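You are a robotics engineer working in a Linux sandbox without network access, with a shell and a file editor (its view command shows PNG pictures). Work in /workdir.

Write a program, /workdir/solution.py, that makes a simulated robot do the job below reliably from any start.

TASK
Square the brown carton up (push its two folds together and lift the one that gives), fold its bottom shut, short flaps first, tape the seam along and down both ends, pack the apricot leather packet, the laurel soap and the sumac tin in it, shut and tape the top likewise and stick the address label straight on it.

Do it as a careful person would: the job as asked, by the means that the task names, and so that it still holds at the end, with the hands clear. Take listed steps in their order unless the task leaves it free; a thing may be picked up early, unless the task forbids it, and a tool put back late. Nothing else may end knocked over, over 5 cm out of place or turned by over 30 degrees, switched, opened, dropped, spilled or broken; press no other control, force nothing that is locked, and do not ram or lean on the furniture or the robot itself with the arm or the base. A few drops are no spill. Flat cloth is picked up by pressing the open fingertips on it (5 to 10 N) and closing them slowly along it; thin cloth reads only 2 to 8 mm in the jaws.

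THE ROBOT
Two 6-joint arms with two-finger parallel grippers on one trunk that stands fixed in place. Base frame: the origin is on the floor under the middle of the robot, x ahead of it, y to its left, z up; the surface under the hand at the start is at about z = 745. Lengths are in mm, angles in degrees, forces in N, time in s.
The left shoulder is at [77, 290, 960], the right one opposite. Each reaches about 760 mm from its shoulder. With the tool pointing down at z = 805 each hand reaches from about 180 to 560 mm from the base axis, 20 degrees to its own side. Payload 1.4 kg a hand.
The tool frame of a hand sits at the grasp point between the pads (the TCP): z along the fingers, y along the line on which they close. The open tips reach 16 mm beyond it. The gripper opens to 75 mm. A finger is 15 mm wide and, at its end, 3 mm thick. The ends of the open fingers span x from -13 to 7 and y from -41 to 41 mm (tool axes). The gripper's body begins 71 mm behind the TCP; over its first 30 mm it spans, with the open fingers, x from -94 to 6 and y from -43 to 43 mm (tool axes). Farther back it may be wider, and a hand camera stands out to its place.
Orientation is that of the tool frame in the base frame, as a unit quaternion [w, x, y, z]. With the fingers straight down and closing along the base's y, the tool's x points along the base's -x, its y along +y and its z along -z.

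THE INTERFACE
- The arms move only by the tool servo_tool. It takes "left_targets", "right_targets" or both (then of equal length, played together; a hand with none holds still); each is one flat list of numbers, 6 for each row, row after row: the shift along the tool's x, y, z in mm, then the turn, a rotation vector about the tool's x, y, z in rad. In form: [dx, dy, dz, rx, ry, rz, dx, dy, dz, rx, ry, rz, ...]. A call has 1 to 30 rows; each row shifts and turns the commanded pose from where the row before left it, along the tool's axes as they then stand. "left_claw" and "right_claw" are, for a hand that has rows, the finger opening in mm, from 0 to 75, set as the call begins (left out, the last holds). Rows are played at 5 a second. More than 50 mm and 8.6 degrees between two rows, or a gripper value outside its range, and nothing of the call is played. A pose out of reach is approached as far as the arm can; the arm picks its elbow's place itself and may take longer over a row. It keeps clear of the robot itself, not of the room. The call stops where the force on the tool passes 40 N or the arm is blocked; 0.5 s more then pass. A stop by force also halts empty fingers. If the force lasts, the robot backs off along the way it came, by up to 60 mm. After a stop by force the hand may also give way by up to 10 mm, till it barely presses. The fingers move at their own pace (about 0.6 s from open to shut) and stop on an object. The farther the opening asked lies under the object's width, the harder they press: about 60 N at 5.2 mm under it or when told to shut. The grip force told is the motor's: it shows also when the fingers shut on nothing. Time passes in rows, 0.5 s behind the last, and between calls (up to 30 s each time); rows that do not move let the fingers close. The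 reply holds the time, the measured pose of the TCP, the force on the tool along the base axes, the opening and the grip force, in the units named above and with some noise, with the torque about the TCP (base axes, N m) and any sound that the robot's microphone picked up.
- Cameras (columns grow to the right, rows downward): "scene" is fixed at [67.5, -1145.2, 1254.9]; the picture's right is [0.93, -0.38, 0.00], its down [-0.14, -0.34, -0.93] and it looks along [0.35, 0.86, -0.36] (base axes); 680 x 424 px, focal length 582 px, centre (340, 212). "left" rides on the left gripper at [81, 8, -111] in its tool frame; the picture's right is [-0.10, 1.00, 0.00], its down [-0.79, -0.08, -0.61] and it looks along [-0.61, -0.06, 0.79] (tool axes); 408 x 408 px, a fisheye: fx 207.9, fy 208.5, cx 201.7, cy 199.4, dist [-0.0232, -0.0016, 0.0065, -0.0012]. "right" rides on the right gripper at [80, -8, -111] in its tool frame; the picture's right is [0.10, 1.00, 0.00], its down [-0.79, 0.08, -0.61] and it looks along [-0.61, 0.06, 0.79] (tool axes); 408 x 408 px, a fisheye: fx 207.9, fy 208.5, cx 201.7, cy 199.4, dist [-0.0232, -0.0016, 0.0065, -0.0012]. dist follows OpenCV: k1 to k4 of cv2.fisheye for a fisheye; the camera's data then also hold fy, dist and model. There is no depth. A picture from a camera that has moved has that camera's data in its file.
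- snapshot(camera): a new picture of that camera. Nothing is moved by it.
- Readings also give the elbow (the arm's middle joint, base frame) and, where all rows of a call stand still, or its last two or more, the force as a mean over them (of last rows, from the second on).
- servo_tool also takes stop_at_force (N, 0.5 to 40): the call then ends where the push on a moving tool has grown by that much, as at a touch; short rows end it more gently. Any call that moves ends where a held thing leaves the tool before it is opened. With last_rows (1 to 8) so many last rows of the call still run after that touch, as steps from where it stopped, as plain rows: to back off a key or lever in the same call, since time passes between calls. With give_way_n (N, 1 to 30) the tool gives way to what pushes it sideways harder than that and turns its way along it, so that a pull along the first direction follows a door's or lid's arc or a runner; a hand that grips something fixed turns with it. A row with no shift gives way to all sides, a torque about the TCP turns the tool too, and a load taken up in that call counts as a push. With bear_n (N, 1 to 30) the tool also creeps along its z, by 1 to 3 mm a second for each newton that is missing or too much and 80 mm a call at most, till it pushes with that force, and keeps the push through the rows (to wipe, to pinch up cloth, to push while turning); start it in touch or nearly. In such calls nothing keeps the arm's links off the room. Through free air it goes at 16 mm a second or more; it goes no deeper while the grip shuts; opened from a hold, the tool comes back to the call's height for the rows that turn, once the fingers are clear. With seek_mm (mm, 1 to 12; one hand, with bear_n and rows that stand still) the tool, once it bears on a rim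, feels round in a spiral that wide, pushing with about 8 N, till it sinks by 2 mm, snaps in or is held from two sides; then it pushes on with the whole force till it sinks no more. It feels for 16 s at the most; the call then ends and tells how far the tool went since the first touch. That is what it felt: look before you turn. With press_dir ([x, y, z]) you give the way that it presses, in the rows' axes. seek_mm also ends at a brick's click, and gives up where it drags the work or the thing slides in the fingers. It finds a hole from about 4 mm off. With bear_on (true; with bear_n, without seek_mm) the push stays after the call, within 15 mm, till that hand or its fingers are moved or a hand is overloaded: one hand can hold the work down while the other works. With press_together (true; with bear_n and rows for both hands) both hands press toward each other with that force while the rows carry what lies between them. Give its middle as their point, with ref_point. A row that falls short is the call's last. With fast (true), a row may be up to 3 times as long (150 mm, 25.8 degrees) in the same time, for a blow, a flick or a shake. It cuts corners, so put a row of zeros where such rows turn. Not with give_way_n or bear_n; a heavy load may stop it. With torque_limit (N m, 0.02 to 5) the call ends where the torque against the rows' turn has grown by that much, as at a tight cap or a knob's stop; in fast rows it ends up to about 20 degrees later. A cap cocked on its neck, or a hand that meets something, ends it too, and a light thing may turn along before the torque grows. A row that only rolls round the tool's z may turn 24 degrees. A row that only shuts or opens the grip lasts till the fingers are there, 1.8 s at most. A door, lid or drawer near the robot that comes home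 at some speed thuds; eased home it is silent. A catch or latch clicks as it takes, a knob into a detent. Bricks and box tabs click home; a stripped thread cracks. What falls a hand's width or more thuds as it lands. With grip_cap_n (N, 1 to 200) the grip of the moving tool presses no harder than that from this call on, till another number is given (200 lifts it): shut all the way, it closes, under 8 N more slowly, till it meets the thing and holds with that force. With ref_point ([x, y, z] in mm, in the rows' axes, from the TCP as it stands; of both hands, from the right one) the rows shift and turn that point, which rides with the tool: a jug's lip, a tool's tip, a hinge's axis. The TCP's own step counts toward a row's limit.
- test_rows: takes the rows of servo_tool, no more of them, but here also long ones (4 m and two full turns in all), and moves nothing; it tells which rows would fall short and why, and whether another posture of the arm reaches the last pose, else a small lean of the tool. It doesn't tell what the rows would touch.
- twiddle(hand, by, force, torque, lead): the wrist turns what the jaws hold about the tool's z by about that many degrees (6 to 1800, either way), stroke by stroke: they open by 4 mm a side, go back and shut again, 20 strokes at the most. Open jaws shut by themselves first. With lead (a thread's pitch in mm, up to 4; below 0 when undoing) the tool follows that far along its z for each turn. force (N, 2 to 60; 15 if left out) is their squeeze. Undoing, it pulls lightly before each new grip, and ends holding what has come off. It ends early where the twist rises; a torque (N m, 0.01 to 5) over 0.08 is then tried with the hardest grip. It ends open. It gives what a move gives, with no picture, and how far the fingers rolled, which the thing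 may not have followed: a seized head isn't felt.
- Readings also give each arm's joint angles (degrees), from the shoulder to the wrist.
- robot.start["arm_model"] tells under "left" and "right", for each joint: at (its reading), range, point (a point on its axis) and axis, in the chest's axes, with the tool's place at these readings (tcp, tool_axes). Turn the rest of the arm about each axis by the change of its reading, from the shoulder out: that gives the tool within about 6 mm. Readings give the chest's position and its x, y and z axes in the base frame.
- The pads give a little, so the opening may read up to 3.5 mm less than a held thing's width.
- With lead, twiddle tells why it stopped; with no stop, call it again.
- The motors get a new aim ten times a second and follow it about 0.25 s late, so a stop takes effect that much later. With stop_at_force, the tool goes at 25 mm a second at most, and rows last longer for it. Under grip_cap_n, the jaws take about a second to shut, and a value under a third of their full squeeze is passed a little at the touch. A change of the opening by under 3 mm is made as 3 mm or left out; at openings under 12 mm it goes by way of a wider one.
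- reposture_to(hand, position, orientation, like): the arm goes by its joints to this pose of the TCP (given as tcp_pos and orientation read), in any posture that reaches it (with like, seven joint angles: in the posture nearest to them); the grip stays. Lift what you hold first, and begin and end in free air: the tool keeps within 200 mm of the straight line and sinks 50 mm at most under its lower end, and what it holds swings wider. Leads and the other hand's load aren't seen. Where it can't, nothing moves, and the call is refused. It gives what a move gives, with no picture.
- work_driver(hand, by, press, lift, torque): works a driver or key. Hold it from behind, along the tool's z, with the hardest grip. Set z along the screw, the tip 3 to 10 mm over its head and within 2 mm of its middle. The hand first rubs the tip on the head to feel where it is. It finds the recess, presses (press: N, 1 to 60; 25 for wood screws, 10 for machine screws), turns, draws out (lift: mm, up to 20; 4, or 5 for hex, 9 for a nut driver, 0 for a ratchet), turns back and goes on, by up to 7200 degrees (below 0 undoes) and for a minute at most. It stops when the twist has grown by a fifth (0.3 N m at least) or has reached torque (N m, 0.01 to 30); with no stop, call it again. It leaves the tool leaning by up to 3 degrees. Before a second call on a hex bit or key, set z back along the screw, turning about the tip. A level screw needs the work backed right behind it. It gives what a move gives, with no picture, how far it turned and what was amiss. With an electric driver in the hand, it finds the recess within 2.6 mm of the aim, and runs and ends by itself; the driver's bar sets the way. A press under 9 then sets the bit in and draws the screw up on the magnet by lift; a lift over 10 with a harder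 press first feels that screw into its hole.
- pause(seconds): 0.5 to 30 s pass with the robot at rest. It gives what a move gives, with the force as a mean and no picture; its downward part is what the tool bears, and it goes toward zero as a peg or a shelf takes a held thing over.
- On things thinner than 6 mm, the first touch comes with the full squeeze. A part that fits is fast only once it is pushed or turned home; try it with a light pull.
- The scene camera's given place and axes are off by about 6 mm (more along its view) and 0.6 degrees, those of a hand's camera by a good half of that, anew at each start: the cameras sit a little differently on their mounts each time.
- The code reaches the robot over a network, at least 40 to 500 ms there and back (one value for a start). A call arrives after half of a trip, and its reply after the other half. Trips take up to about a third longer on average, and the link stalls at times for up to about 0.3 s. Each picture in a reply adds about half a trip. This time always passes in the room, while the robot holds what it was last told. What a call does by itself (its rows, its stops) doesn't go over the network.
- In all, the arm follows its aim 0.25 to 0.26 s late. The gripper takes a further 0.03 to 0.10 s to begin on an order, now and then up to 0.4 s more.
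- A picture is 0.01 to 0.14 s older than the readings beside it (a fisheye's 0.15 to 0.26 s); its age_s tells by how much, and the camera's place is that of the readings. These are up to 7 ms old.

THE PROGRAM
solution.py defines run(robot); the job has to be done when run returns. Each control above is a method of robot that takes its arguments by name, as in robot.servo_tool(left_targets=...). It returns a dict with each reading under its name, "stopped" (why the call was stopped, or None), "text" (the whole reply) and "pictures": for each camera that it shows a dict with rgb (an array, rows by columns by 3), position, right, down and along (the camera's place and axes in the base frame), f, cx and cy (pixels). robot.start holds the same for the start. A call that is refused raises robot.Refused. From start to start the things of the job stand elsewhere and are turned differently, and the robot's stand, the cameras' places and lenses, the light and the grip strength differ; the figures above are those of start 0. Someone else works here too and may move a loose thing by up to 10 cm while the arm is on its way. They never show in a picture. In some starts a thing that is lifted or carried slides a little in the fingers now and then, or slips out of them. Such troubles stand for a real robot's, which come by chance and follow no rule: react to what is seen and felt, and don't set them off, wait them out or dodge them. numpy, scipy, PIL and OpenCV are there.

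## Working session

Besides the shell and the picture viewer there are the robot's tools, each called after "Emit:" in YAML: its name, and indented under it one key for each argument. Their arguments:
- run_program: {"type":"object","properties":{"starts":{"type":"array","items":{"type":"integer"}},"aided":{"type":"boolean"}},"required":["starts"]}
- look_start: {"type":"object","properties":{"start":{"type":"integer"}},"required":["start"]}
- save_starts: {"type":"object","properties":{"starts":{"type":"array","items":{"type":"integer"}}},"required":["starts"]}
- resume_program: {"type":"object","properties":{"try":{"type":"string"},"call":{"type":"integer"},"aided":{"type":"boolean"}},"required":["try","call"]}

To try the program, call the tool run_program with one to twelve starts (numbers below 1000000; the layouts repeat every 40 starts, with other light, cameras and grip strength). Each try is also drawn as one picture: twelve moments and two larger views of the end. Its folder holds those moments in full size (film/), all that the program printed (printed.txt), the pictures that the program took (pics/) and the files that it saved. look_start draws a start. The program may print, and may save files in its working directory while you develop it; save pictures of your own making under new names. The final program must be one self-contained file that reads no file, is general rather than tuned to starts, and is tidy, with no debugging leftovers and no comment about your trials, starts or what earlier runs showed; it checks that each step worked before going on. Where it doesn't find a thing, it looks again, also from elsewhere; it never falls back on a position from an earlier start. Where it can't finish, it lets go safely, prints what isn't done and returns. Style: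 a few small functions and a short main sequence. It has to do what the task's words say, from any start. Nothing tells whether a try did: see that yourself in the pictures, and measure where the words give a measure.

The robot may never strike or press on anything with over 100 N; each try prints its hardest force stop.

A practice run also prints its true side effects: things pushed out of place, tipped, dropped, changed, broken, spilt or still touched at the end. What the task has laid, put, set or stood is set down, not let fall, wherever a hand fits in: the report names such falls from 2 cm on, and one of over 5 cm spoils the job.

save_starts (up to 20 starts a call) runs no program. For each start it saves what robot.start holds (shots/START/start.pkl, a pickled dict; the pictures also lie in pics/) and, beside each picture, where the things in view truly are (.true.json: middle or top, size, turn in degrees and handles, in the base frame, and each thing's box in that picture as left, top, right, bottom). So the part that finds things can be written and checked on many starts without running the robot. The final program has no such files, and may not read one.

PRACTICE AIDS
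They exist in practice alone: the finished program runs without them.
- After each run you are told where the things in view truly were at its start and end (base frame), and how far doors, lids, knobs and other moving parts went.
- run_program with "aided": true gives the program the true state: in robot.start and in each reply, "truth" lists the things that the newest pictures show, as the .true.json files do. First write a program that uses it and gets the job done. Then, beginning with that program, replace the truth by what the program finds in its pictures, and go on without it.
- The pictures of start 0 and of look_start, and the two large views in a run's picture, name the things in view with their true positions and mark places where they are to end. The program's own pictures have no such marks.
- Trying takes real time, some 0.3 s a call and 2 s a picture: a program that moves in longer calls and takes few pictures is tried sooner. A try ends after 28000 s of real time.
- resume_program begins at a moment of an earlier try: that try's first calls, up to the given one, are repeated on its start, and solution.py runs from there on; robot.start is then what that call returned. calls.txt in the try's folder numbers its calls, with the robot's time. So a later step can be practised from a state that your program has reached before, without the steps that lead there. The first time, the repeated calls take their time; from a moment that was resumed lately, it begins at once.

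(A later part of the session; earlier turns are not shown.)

```bash
cd /workdir; for s in 77 61 66 49; do echo "=== $s"; sed -n '/checkpoint 2_rack_gun/,$p' runs/085_start$s/dev.txt | cut -c1-190 | head -34; done
```

```text
=== 77
checkpoint 2_rack_gun at call 81
81  l [ 380.  368. 1005.] e[0. 1. 3.] a0 P[ 0.5  0.1 -2.1] w75 r [ 374. -304.  884.] e[-0. -2. -1.] a1 P[ 0.1  0.6 -0.4] w50
     e gun[ 330 -333  779]y49t0
flat [468.  241.9] -88.0 1.22 0.54
roomy [444.5 163.1] -67.0 22 now -123
flat [431.7 167.9] -65.0 1.22 0.52
tilt 48 z 1.7982768883372273 width 2.9
119 bent l [460. 124. 773.] e[ 2. -2.  5.] a1 P[  0.2   0.2 -20.5] w50 r [399.  23. 823.] e[ 4. -1. -5.] a1 P[ 0.3 -1.3  7.4] w2
     Bb-58
checkpoint 3_hook_flap at call 122
122  l [459. 127. 809.] e[ 1.  1. -0.] a1 P[-0.3 -0.1  0.5] w50 r [345.  -0. 824.] e[-1. -1. -2.] a0 P[ 1.4  1.3 -2.5] w20
     Bb-26
133 lifted l [348. 240. 780.] e[ 0. -3.  5.] a1 P[ 3.4 -5.3 -9.5] w0 r [380.  48. 892.] e[  2. -11.  -8.] a3 P[-1.7  4.5  3.3] w3
     B146 Bb-43 L34
checkpoint 4_lift_wall at call 140
140  l [361. 114. 938.] e[ 3. -2. -2.] a0 P[-0.2  0.2 -0.8] w0 r [341. -50. 916.] e[-2. -1. -1.] a0 P[-0.6 -0.6  1.7] w30
     B170 Bb-27 L10
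TROUBLE push_folds: the right hand cannot reach [566. -76. 818.]
['push_folds', 'meet', 'go', 'posture']
143 trouble l [379. 283. 799.] e[ 1. -0. -2.] a0 P[-0.3  0.1  1.8] w0 r [341. -50. 918.] e[-1. -0.  0.] a0 P[-0.2 -0.1  0.5] w0
TROUBLE push_folds: the right hand cannot reach [560. -78. 799.]
['push_folds', 'move', 'solve']
157 trouble l [384. 280. 784.] e[ 1. -3. -1.] a0 P[-0.4  0.6  1.9] w0 r [562. -79. 825.] e[ 1. -0.  4.] a1 P[-4.9 -0.6 12.2] w0
TROUBLE push_folds: the right hand cannot reach [564. -77. 821.]
['push_folds', 'meet', 'go', 'posture']
170 trouble l [380. 283. 800.] e[ 1.  0. -1.] a0 P[ 0.1 -0.1 -0.5] w0 r [345. -46. 914.] e[-4.  2. -4.] a1 P[-0.1 -1.1  2. ] w0
TROUBLE push_folds: the right hand cannot reach [563. -77. 820.]
['push_folds', 'meet', 'go', 'posture']
182 trouble l [379. 281. 799.] e[ 1. -2. -1.] a0 P[-0.1  0.4  1.1] w0 r [348. -47. 916.] e[-3. -0. -2.] a0 P[-0.3 -0.6  1.6] w0
TROUBLE GAVE UP push_folds
checkpoint 6_put_gun at call 188
188  l [ 380.  367. 1003.] e[ 0. -1.  2.] a0 P[ 0.6  0.3 -1.8] w0 r [ 380. -368. 1003.] e[-0.  0.  1.] a1 P[ 0.5  0.1 -1.2] w0
checkpoint 7_push_carton_aside at call 188
188  l [ 380.  367. 1003.] e[ 0. -1.  2.] a0 P[ 0.6  0.3 -1.8] w0 r [ 380. -368. 1003.] e[-0.  0.  1.] a1 P[ 0.5  0.1 -1.2] w0
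=== 61
checkpoint 2_rack_gun at call 150
150  l [ 379.  367. 1005.] e[-1. -0.  2.] a0 P[ 0.6  0.2 -1.3] w20 r [ 353. -332.  885.] e[-0. -1. -0.] a1 P[ 0.1  0.5 -1.6] w50
     e gun[ 363 -349  779]y59t0
flat [473.8 206.2] -117.0 1.31 0.47
roomy [441.6 167.5] -66.0 21 now -260
flat [408.2 162. ] -67.0 1.29 0.59
flat [444.5 166.1] -66.0 1.28 0.59
tilt 48 z 4.154974256840887 width 3.0
203 bent l [473. 123. 773.] e[ 4. -1.  5.] a1 P[  0.2   0.1 -20.4] w50 r [408.  23. 825.] e[ 3. -0. -4.] a1 P[ 0.9 -0.8  6.9] w3
     Bb-58 aflet[810  84 878]y-88t0
checkpoint 3_hook_flap at call 206
206  l [470. 125. 812.] e[0. 1. 2.] a1 P[ 0.1 -0.  -0.3] w50 r [355.   2. 827.] e[ 0.  1. -1.] a0 P[-0.7 -0.7  0.3] w20
     Bb-28
217 lifted l [361. 243. 781.] e[-1. -1.  5.] a1 P[  3.5  -6.1 -10.1] w0 r [392.  52. 896.] e[ 4. -6. -4.] a3 P[-1.6  3.6  3.4] w3
     B141 Bb-42 L39
checkpoint 4_lift_wall at call 224
224  l [372. 115. 942.] e[ 2. -0.  2.] a0 P[-0.1  0.  -2. ] w0 r [350. -49. 917.] e[-1.  1. -0.] a0 P[ 0.  -0.   0.2] w30
     B167 Bb-28 C[458 172 747]y-65t0 L13 R13
TROUBLE push_folds: the right hand cannot reach [567. -80. 823.]
['push_folds', 'meet', 'go', 'posture']
227 trouble l [390. 283. 802.] e[-0. -1.  2.] a0 P[ 0.3  0.1 -1.2] w0 r [350. -49. 918.] e[-1.  1.  0.] a0 P[ 0.1 -0.  -0.1] w0
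TROUBLE push_folds: the right hand cannot reach [567. -79. 824.]
['push_folds', 'meet', 'go', 'posture']
239 trouble l [391. 284. 803.] e[1. 0. 2.] a0 P[ 0.3 -0.1 -1.9] w0 r [356. -48. 917.] e[ 0. -2. -2.] a0 P[-0.8 -0.3  1.7] w0
TROUBLE push_folds: the right hand cannot reach [567. -79. 824.]
['push_folds', 'meet', 'go', 'posture']
252 trouble l [389. 283. 798.] e[-1. -1. -2.] a0 P[-0.5  0.5  2.6] w0 r [355. -45. 918.] e[ 0.  0. -2.] a0 P[-0.6 -0.5  1.1] w0
TROUBLE push_folds: the right hand cannot reach [566. -80. 824.]
['push_folds', 'meet', 'go', 'posture']
264 trouble l [391. 284. 801.] e[ 1. -0.  0.] a0 P[-0.3  0.2  1. ] w0 r [355. -46. 918.] e[-0. -0. -2.] a0 P[-0.4 -0.4  1. ] w0
TROUBLE GAVE UP push_folds
checkpoint 6_put_gun at call 270
270  l [ 381.  368. 1006.] e[1. 1. 3.] a0 P[ 0.7  0.1 -2.7] w0 r [ 378. -368. 1001.] e[-2. -0. -2.] a0 P[-0.6  0.3  2.6] w0
checkpoint 7_push_carton_aside at call 270
=== 66
checkpoint 2_rack_gun at call 42
42  l [ 380.  368. 1003.] e[-1.  1.  1.] a0 P[-0.1 -0.   0.3] w75 r [ 453. -429.  884.] e[-1.  0.  1.] a0 P[-0.1  0.   0.5] w50
     R2 Rt-0 e gun[ 434 -451  779]y-7t0
flat [446.8  12.6] -88.0 1.23 0.56
roomy [444.3  17.3] -82.0 9 now 0
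tilt 44 z 1.4931871831242916 width 6.1
66 bent l [459. -39. 774.] e[ 4. -4.  6.] a2 P[  0.4  -0.1 -21. ] w50 r [ 365. -108.  835.] e[ 9. -2.  8.] a5 P[ 7.2  4.4 -6.3] w4
     Bb-63 Rb-0
checkpoint 3_hook_flap at call 69
69  l [454. -33. 808.] e[-0.  3. -1.] a1 P[-0.1 -0.1  0.3] w50 r [ 306. -114.  827.] e[ 0.  0. -0.] a0 P[-1.7 -1.3  2.5] w20
     Bb-30
81 lifted l [399. 115. 778.] e[-1. -1.  3.] a1 P[ 0.7 -5.9 -7.8] w0 r [356. -78. 893.] e[ -4. -13. -12.] a5 P[1.2 6.  3.4] w3
     B149 Bb-51 C[449   5 753]y-88t3 L31
checkpoint 4_lift_wall at call 88
88  l [327.  27. 936.] e[-0. -1.  1.] a0 P[-0.   0.1 -0.1] w0 r [ 323. -147.  933.] e[-0.  0. -2.] a0 P[-0.2 -0.2  1. ] w30
     B171 Bb-30 C[457   0 747]y-85t0 Ft1 L9
floor 3.982059710805025
106 over l [434. 154. 949.] e[-0. -0. -0.] a0 P[ 0.1 -0.   0.2] w0 r [ 461. -108.  803.] e[-14.   2. -28.] a5 P[-0.3  0.2  0.6] w0
     B176 Bb-29 C[452   8 747]y-87t0 L4 acket[478 383 760]y-157t0 eeder[544 226 787]y-157t0 label[531 256 825]y-157t0
TROUBLE push_folds: the carton is not square
['push_folds']
113 trouble l [342. -20. 998.] e[-1.  0.  1.] a0 P[ 0.2 -0.1 -0.4] w0 r [ 346. -191.  996.] e[ 1. -1. -0.] a0 P[-0.1  0.3  0. ] w0
     Ft0
floor 7.91728159567767
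140 over l [432. 161. 946.] e[-0. -0. -1.] a0 P[-0.2  0.3  0.7] w0 r [ 451. -102.  802.] e[-11.   1. -26.] a5 P[-0.6  0.6  0.9] w0
     acket[478 384 760]y-157t0 eeder[544 227 787]y-157t0 label[531 257 825]y-157t0
TROUBLE push_folds: the carton is not square
['push_folds']
147 trouble l [334.  -9. 995.] e[1. 1. 1.] a0 P[ 0.  -0.1 -0.5] w0 r [ 331. -183.  993.] e[-1. -1. -1.] a0 P[-0.3 -0.   0.9] w0
floor 10.603602675240172
174 over l [434. 163. 944.] e[-1.  0. -0.] a0 P[-0.2  0.4  0.7] w0 r [ 444. -101.  800.] e[-11.   2. -27.] a5 P[-0.8  0.5  1.5] w0
     acket[478 386 760]y-157t0 eeder[544 228 787]y-157t0 label[532 258 825]y-157t0
TROUBLE push_folds: the carton is not square
['push_folds']
=== 49
checkpoint 2_rack_gun at call 83
83  l [ 380.  370. 1005.] e[-0.  1.  2.] a1 P[ 0.1 -0.2 -0.7] w75 r [ 400. -299.  884.] e[-1. -1. -1.] a0 P[ 0.2  0.4 -0.6] w50
     Rt-0 e gun[ 360 -319  779]y51t0
flat [531.6 131.5] -89.0 1.18 0.56
roomy [503.6  97. ] -81.0 21 now -95
flat [496.1  98.2] -77.0 1.22 0.53
  call 116 STOP stopped in row 6 (right hand): the force on the tool passed its limit at 40 N (the readings are from after the stop); the commanded pose is now the measured one
TROUBLE hook_flap: a hand has met something
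['hook_flap', 'move', 'play', '<genexpr>', '_spy_send', 'send']
117 trouble l [516.  49. 773.] e[0. 0. 0.] a0 P[0. 0. 0.] w50 r [386. -43. 767.] e[0. 0. 0.] a0 P[0. 0. 0.] w28
     aflet[820  77 878]y-97t0
flat [496.2  96.6] -77.0 1.18 0.51
roomy [494.4  94.1] -78.0 20 now 16
tilt 48 z 0.2149639367897862 width 3.0
150 bent l [516.  48. 774.] e[ 3. -3.  6.] a1 P[  0.7   0.  -21.4] w50 r [437. -40. 825.] e[ 8. -4. -1.] a4 P[3.1 1.5 0.9] w3
     Bb-58
checkpoint 3_hook_flap at call 153
153  l [516.  49. 809.] e[ 3. -2.  0.] a1 P[-1.1  0.5  1.4] w50 r [379. -53. 825.] e[ 1. -0.  1.] a0 P[-0.   0.1  0.2] w20
     Bb-27
164 lifted l [430. 186. 776.] e[-0. -3.  0.] a1 P[ 1.  -4.9 -4.7] w0 r [422.   1. 904.] e[ 1. -1.  4.] a2 P[-1.2  2.   3.5] w3
     B136 Bb-41 L44
checkpoint 4_lift_wall at call 171
171  l [375.  87. 935.] e[-0. -1.  1.] a0 P[ 0.1 -0.  -0.2] w0 r [403. -78. 934.] e[ 1.  1. -1.] a0 P[ 0.1  0.1 -0.5] w30
     B165 Bb-27 C[496 104 747]y-74t0 L15
floor 0.562618267286199
189 over l [462. 231. 950.] e[ 1. -1.  1.] a0 P[-0.1  0.3 -0.2] w0 r [537. -35. 846.] e[  1. -11.  14.] a2 P[ 1.4  2.1 -7.2] w0
     B45 Bb-26 C[531  14 747]y-73t0 L135 R135
TROUBLE push_folds: the carton is not square
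['push_folds']
196 trouble l [392.  45. 997.] e[-0. -0.  0.] a0 P[ 0.1 -0.  -0.1] w0 r [ 419. -120.  997.] e[-0. -1.  0.] a1 P[-0.1  0.2  0.2] w0
     B88 C[531  12 747]y-72t0 L92 R92
  call 210 STOP stopped in row 2 (left hand): the arm was blocked (hand on something outside); the commanded pose is now the measured one
TROUBLE push_folds: a hand has met something
['push_folds', 'meet', 'go', 'play', '<genexpr>', '_spy_send', 'send']
```

```bash
cd /workdir; wc -l src/*.py; cat src/f_square.py
```

```text
   617 src/a_core.py
   190 src/c_vision.py
    96 src/d_survey.py
   110 src/d_trays.py
    55 src/e_carton.py
   233 src/f_square.py
   234 src/g_fold.py
   305 src/h_tape.py
    94 src/i_turn.py
   113 src/j_pack.py
   145 src/k_label.py
    72 src/m_main.py
  2264 total


# ---------------------------------------------------------------- squaring the carton up

def facing(C, bearing, tilt, roll=0):
    """A hand's orientation, with its bearing counted from the way the lying carton's top points."""
    return C[:3, :3] @ hand(90 + bearing, tilt, roll)


def at_edge(C, tilt, v, z, opening=28):
    """The right hand with its lower fingertip at the near edge of the flat carton C."""
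    R = facing(C, np.clip(-70 - heading(C[:3, 0]), 0, 15), tilt, -90)
    return tip(at(C, [115, v, z]), R, y=-np.sign(R[2, 1]) * (opening / 2 + 1.5))


def at_flap(C, dip, radius, corner, bent=None):
    """The right hand on the upper long flap, when that is bent up and the walls have opened to the corner angle."""
    p = [-35, -55.5, 9] + rx(bent or -dip) @ [0, -radius, 0] + ry(-corner) @ [150, 0, 0]
    return tip(at(C, p), C[:3, :3] @ rx(-dip) @ rz(25) @ hand(90, 90, -90))


def on_flat(C, z):
    """The left hand on the middle of the flat carton."""
    p = at(C, [52, 13, z])
    return tip(p, facing(C, -25, max(25, tilt_for("left", p))))


def at_left_fold(C, u, z, lean, v=0):
    return tip(at(C, [u, v, z]), C[:3, :3] @ ry(-lean) @ hand(90, 10))


def on_left_wall(C, corner, height):
    u, _, z = [-110, 0, BOARD] + ry(-corner) @ [15, 0, BOARD + height]
    return at_left_fold(C, u, z, 14, -40)


def at_right_fold(C, corner, lean, slide=0.0):
    R = C[:3, :3] @ ry(-lean) @ hand(90, np.interp(lean, [12, 40], [15, 32]))
    edge = [110 + slide + BOARD * np.sin(np.radians(corner)), 5, BOARD + 2] + ry(-corner) @ [150, 0, 0]
    return pose(at(C, edge) - R @ [-1, 4.5, -2], R)


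def see_flat(bot):
    C = bot.known["carton"]
    views = [peek(bot, side, at(C, [u, -20, 0]), 300) for side, u in zip(SIDES, (-30, 190))]
    C, score, quality = find(views, "carton", near=C[:2, 3], reach=(330, 400))
    dbg("flat", C[:2, 3], heading(C[:3, 0]).round(), round(score, 2), round(quality, 2))
    if score < 0.8 or quality < 0.35:
        raise Trouble("the flat carton is not to be seen")
    return note(bot, "carton", C)


def handiness(bot, C):
    """The least room that the flat carton and the hands that open it would have at C."""
    poses = {"left": [on_flat(C, 50), at_left_fold(C, -126, 12, 5), on_left_wall(C, 2, 0)],
             "right": [at_edge(C, 44, -145, 0), at_edge(C, 44, -145, 32), at_flap(C, 48, 98, 2, -29),
                       at_flap(C, 48, 40, 48), at_right_fold(C, 13, 10, 14), at_right_fold(C, 148, 40, 135)]}
    rim = at(C, outline(THINGS["carton"][3][:1])[0])
    return min(bot.spaces(rim, ("table", "carton")).min() + 4,
               *[bot.ease(side, [T], ("table", "carton", other(side))) for side in SIDES for T in poses[side]])


def roomy_place(bot, C):
    """The place near C where the flat carton can best be opened."""
    def worth(T):
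        return min(handiness(bot, T), 20) - np.dot(gap(C, T), (0.02, 0.05))

    rng, best = np.random.default_rng(0), pose([465, C[1, 3], TABLE], rz(-82))
    most = worth(best)
    for scale in np.geomspace(40, 4, 300):
        T = moved(best, rng.normal(0, scale * np.array([0.6, 1, 0.25, 0])))
        most, best = max((most, best), (worth(T), T), key=lambda pair: pair[0])
    dbg("roomy", best[:2, 3], heading(best[:3, 0]).round(), round(handiness(bot, best)), "now", round(handiness(bot, C)))
    return best


def slide_flat(bot, C, to):
    """Presses on the flat carton with both hands and slides it."""
    def hands(T, z):
        places = zip(SIDES, at(T, [[-30, 0, z], [190, 0, z]]), at(C, [[-30, 0, z], [190, 0, z]]))
        return {side: tip(p, hand(bot.arm[side].bearing(first) / 2, max(15, tilt_for(side, p))), x=4)
                for side, p, first in places}

    bot.meet(**hands(C, 50), claws=(50, 50))
    bot.move(**hands(C, 11), speed=60)
    bot.move(**hands(C, 11), left_push=-4 * UP, right_push=-4 * UP, hold=1)
    ways = {side: hands(to, 0)[side][:3, 3] - T[:3, 3] for side, T in hands(C, 0).items()}
    drag = {side + "_push": 1.6 * way / max(np.linalg.norm(way), 15) - 4 * UP for side, way in ways.items()}
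    bot.move(**hands(blend(C, to, 0.15), 11), **drag, speed=30)
    beyond = shifted(to, 12 * unit(sum(ways.values())))
    bot.move(**hands(beyond, 11), speed=40, hold=2)
    bot.move(**hands(beyond, 11), left_push=0 * UP, right_push=0 * UP, hold=1)
    bot.move(**hands(beyond, 60), left_claw=0, right_claw=0)
    note(bot, "carton", to)


def lay_out(bot):
    """Slides the flat carton to where both hands can work on it."""
    bot.meet(REST, REST, (0, 0))
    C = see_flat(bot)
    to = roomy_place(bot, C)
    for _ in range(4):
        now = handiness(bot, C)
        if now > min(handiness(bot, to) - 5, 10) or now > -4 and gap(C, to)[0] < 15:
            break
        slide_flat(bot, C, to)
        C = see_flat(bot)
    return C


def easiest(bot, angles, poses):
    """The first of the angles at which the right hand gets through its poses with ease, else the best."""
    return max(angles, key=lambda angle: min(bot.ease("right", poses(angle), ("table", "carton", "left")), 6))


def hook_flap(bot):
    """Hooks a finger under the upper long flap where it overhangs, pinches it and bends it up."""
    def bent(angle):
        _, v, height = rx(-angle) @ [0, -68, 0]
        return at_edge(C, min(tilt, 90 - angle), v - 55.5, z + 6 + height, 4)

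    C, right = lay_out(bot), bot.arm["right"]
    tilt = easiest(bot, (48, 44, 40, 36), lambda tilt: [at_edge(C, tilt, -143, z) for z in (32, -2)])
    edge = functools.partial(at_edge, C, tilt)
    bot.meet(on_flat(C, 50), edge(-143, 32), (50, 28))
    bot.move(left=on_flat(C, 22), right=edge(-143, 12))
    bot.move(left=on_flat(C, 9), right=edge(-143, -2), speed=30)
    bot.move(left=on_flat(C, 9), right=edge(-143, -2), left_push=-20 * UP, right_push=-2 * UP, hold=2)
    z = right.true()[2, 3] - edge(-143, 0)[2, 3]
    bot.move(right=[edge(-142, z + 2), edge(-126, z + 2)], right_push=0 * UP, speed=20)
    bot.move(right=edge(-123, z + 7), right_push=6 * C[:3, 1], speed=10)
    bot.move(right=edge(-123, z + 12, 4), right_claw=0, right_push=4 * C[:3, 1] + 2 * UP, speed=15, hold=3)
    dbg("tilt", tilt, "z", z, "width", right.width)
    for angle in (15, 30, 45, 60):
        if 2 < right.width < 8.5:
            bot.move(right=bent(angle), right_push=5 * C[:3, :3] @ rx(-angle) @ UP, speed=15)
    caught = 2 < right.width < 8.5
    snap(bot, "bent")
    bot.move(right=bent(32 if caught else 3), right_push=0 * UP, speed=40)
    bot.grip("right", 20)
    bot.move(left=on_flat(C, 50), right=back(right.goal, 35), left_push=0 * UP, speed=60)
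    if not caught:
        raise Trouble("the fingers do not get under the flap")
    bot.known.update(corner=2, bent=-29)


def lift_wall(bot):
    """Lifts the upper wall by its bent flap while the left hand rides on the left wall, so that the folds give."""
    C, start, bent = (bot.known[key] for key in ("carton", "corner", "bent"))
    if start > 7:
        return
    dip = easiest(bot, (44, 48, 52, 56), lambda dip: [at_flap(C, dip, 98, start, bent), at_flap(C, dip, 40, 46)])
    left, right = functools.partial(on_left_wall, C), functools.partial(at_flap, C, dip)
    bot.meet(left(start, 35), right(98, start, bent), (0, 36))
    bot.move(left=left(start, 0), right=right(58, start, bent), speed=40)
    bot.move(left=left(start, -2), right=right(40, start), left_push=-8 * UP, speed=30)
    if bot.grip("right", 0, 5) > 1.5:
        for corner in (15, 30, 46):
            normal = C[:3, :3] @ ry(-corner) @ UP
            bot.move(left=left(corner, -2), right=right(40, corner), left_push=-8 * normal, right_push=3.5 * normal,
                     speed=30)
        snap(bot, "lifted")
    bot.move(left=left(18, 0), right=right(40, 18), left_push=0 * UP, right_push=0 * UP, speed=40)
    bot.grip("right", 30)
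    bot.move(left=left(18, 50), right=back(bot.arm["right"].goal, 50), speed=60)
    note_tube(bot, C, 10)
    see_tube(bot)
    if bot.known["corner"] <= 7:
        raise Trouble("the carton stays flat")


def tube_parts(C, corner, bent):
    return panels(tube(C, corner), (0, 0, bent, 0), (0, 0, 0, 0), corner)


def note_tube(bot, C, corner, bent=None):
    bot.known.update(carton=C, corner=corner, bent=bent or bot.known["bent"])
    bot.room["carton"] = tube_parts(C, corner, bot.known["bent"])


def see_tube(bot, spread=8):
    """Measures where the carton lies on its front wall, how far it is open and how far its flap is bent."""
    def measure(C, corner):
        x, quality = fit(views, lambda x: tube_parts(moved(C, x), corner + x[4], bent + x[5]),
                         (spread, spread, spread / 2, 2, spread / 2, 8))
        return quality, moved(C, x * [1, 1, 1, 0, 0, 0]), corner + x[4], bent + x[5]

    C, corner, bent = (bot.known[key] for key in ("carton", "corner", "bent"))
    views = [peek(bot, side, at(tube(C, corner), [u, 0, 90]), 300) for side, u in zip(SIDES, (-60, 60))]
    best = measure(C, corner)
    for guess in (corner, 10, 30, 55, 85):
        if best[0] < 0.36:
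            found = measure(search(views, C, tube_parts(np.eye(4), guess, bent))[0], guess)
            best = max(best, found, key=lambda result: result[0])
    if best[0] < 0.3:
        raise Trouble("the carton is not to be seen")
    note_tube(bot, *best[1:])


def push_folds(bot):
    """Pushes the two folds together and lifts the right one over, far enough for the walls to stay square."""
    C, start, arm = bot.known["carton"], bot.known["corner"], bot.arm["left"]
    left, right = functools.partial(at_left_fold, C), functools.partial(at_right_fold, C)
    if abs(start - 90) < 9:
        return
    bot.meet(left(-126, 40, 5), shifted(right(start, 10, 14), 45 * UP), (0, 0))
    arm.carry(contact=(-1, 0, 16))
    bot.move(left=left(-124, -4, 5), right=right(start, 10, 12), left_push=-UP, speed=40, hold=2)
    floor = at(inv(C) @ arm.true(), arm.contact)[2]
    dbg("floor", floor)
    bot.move(left=left(-114, floor, 5), right=right(start, 10), left_push=0 * UP, speed=20)
    for corner, force, z, lean, over, slide in ((start + 2, 7, 0, 5, 10, 0), (22, 9, 0, 5, 12, 0), (40, 7, 1, 5, 18, 0),
                                                (62, 5.3, 9, 12, 28, 0), (76, 5, 12, 24, 33, 65), (92, 4.7, 12, 35, 38, 135)):
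        if corner > start:
            push = force * C[:3, :3] @ unit(ry(-corner) @ [150, 0, 0] + [220, 0, 0])
            down = (z > 5) * force / np.tan(np.radians(corner))
            bot.move(left=left(slide - 113, floor + z, lean), right=right(corner, over, slide),
                     left_push=push * [1, 1, 0] - down * UP, right_push=-push, speed=40)
            note_tube(bot, C @ pose([slide, 0, 0]), max(start, 0.6 * corner))
    bot.move(left=left(slide - 113, floor + z, 35), right=right(96, 40, slide), left_push=0 * UP,
             right_push=-3.5 * C[:3, 0] - 8 * UP, speed=10)
    bot.move(left=[left(slide - 150, 50, 35), left(slide - 270, 190, 25)])
    arm.carry()
    for corner, side, down in ((110, 1.8, 8), (130, 1, 7), (148, 0, 6)):
        bot.move(right=right(corner, 40, slide), right_push=-side * C[:3, 0] - down * UP, speed=40, hold=2)
    bot.robot.pause(seconds=4)
    snap(bot, "over")
    bot.move(right=[right(corner, 40, slide) for corner in (130, 110, 90)], right_push=0 * UP, speed=60)
    bot.move(right=shifted(right(90, 30, slide + 30), 30 * UP))
    note_tube(bot, C @ pose([slide - 20, 0, 0]), 89)
    see_tube(bot, 16)
    if abs(bot.known["corner"] - 90) >= 9:
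        raise Trouble("the carton is not square")
```

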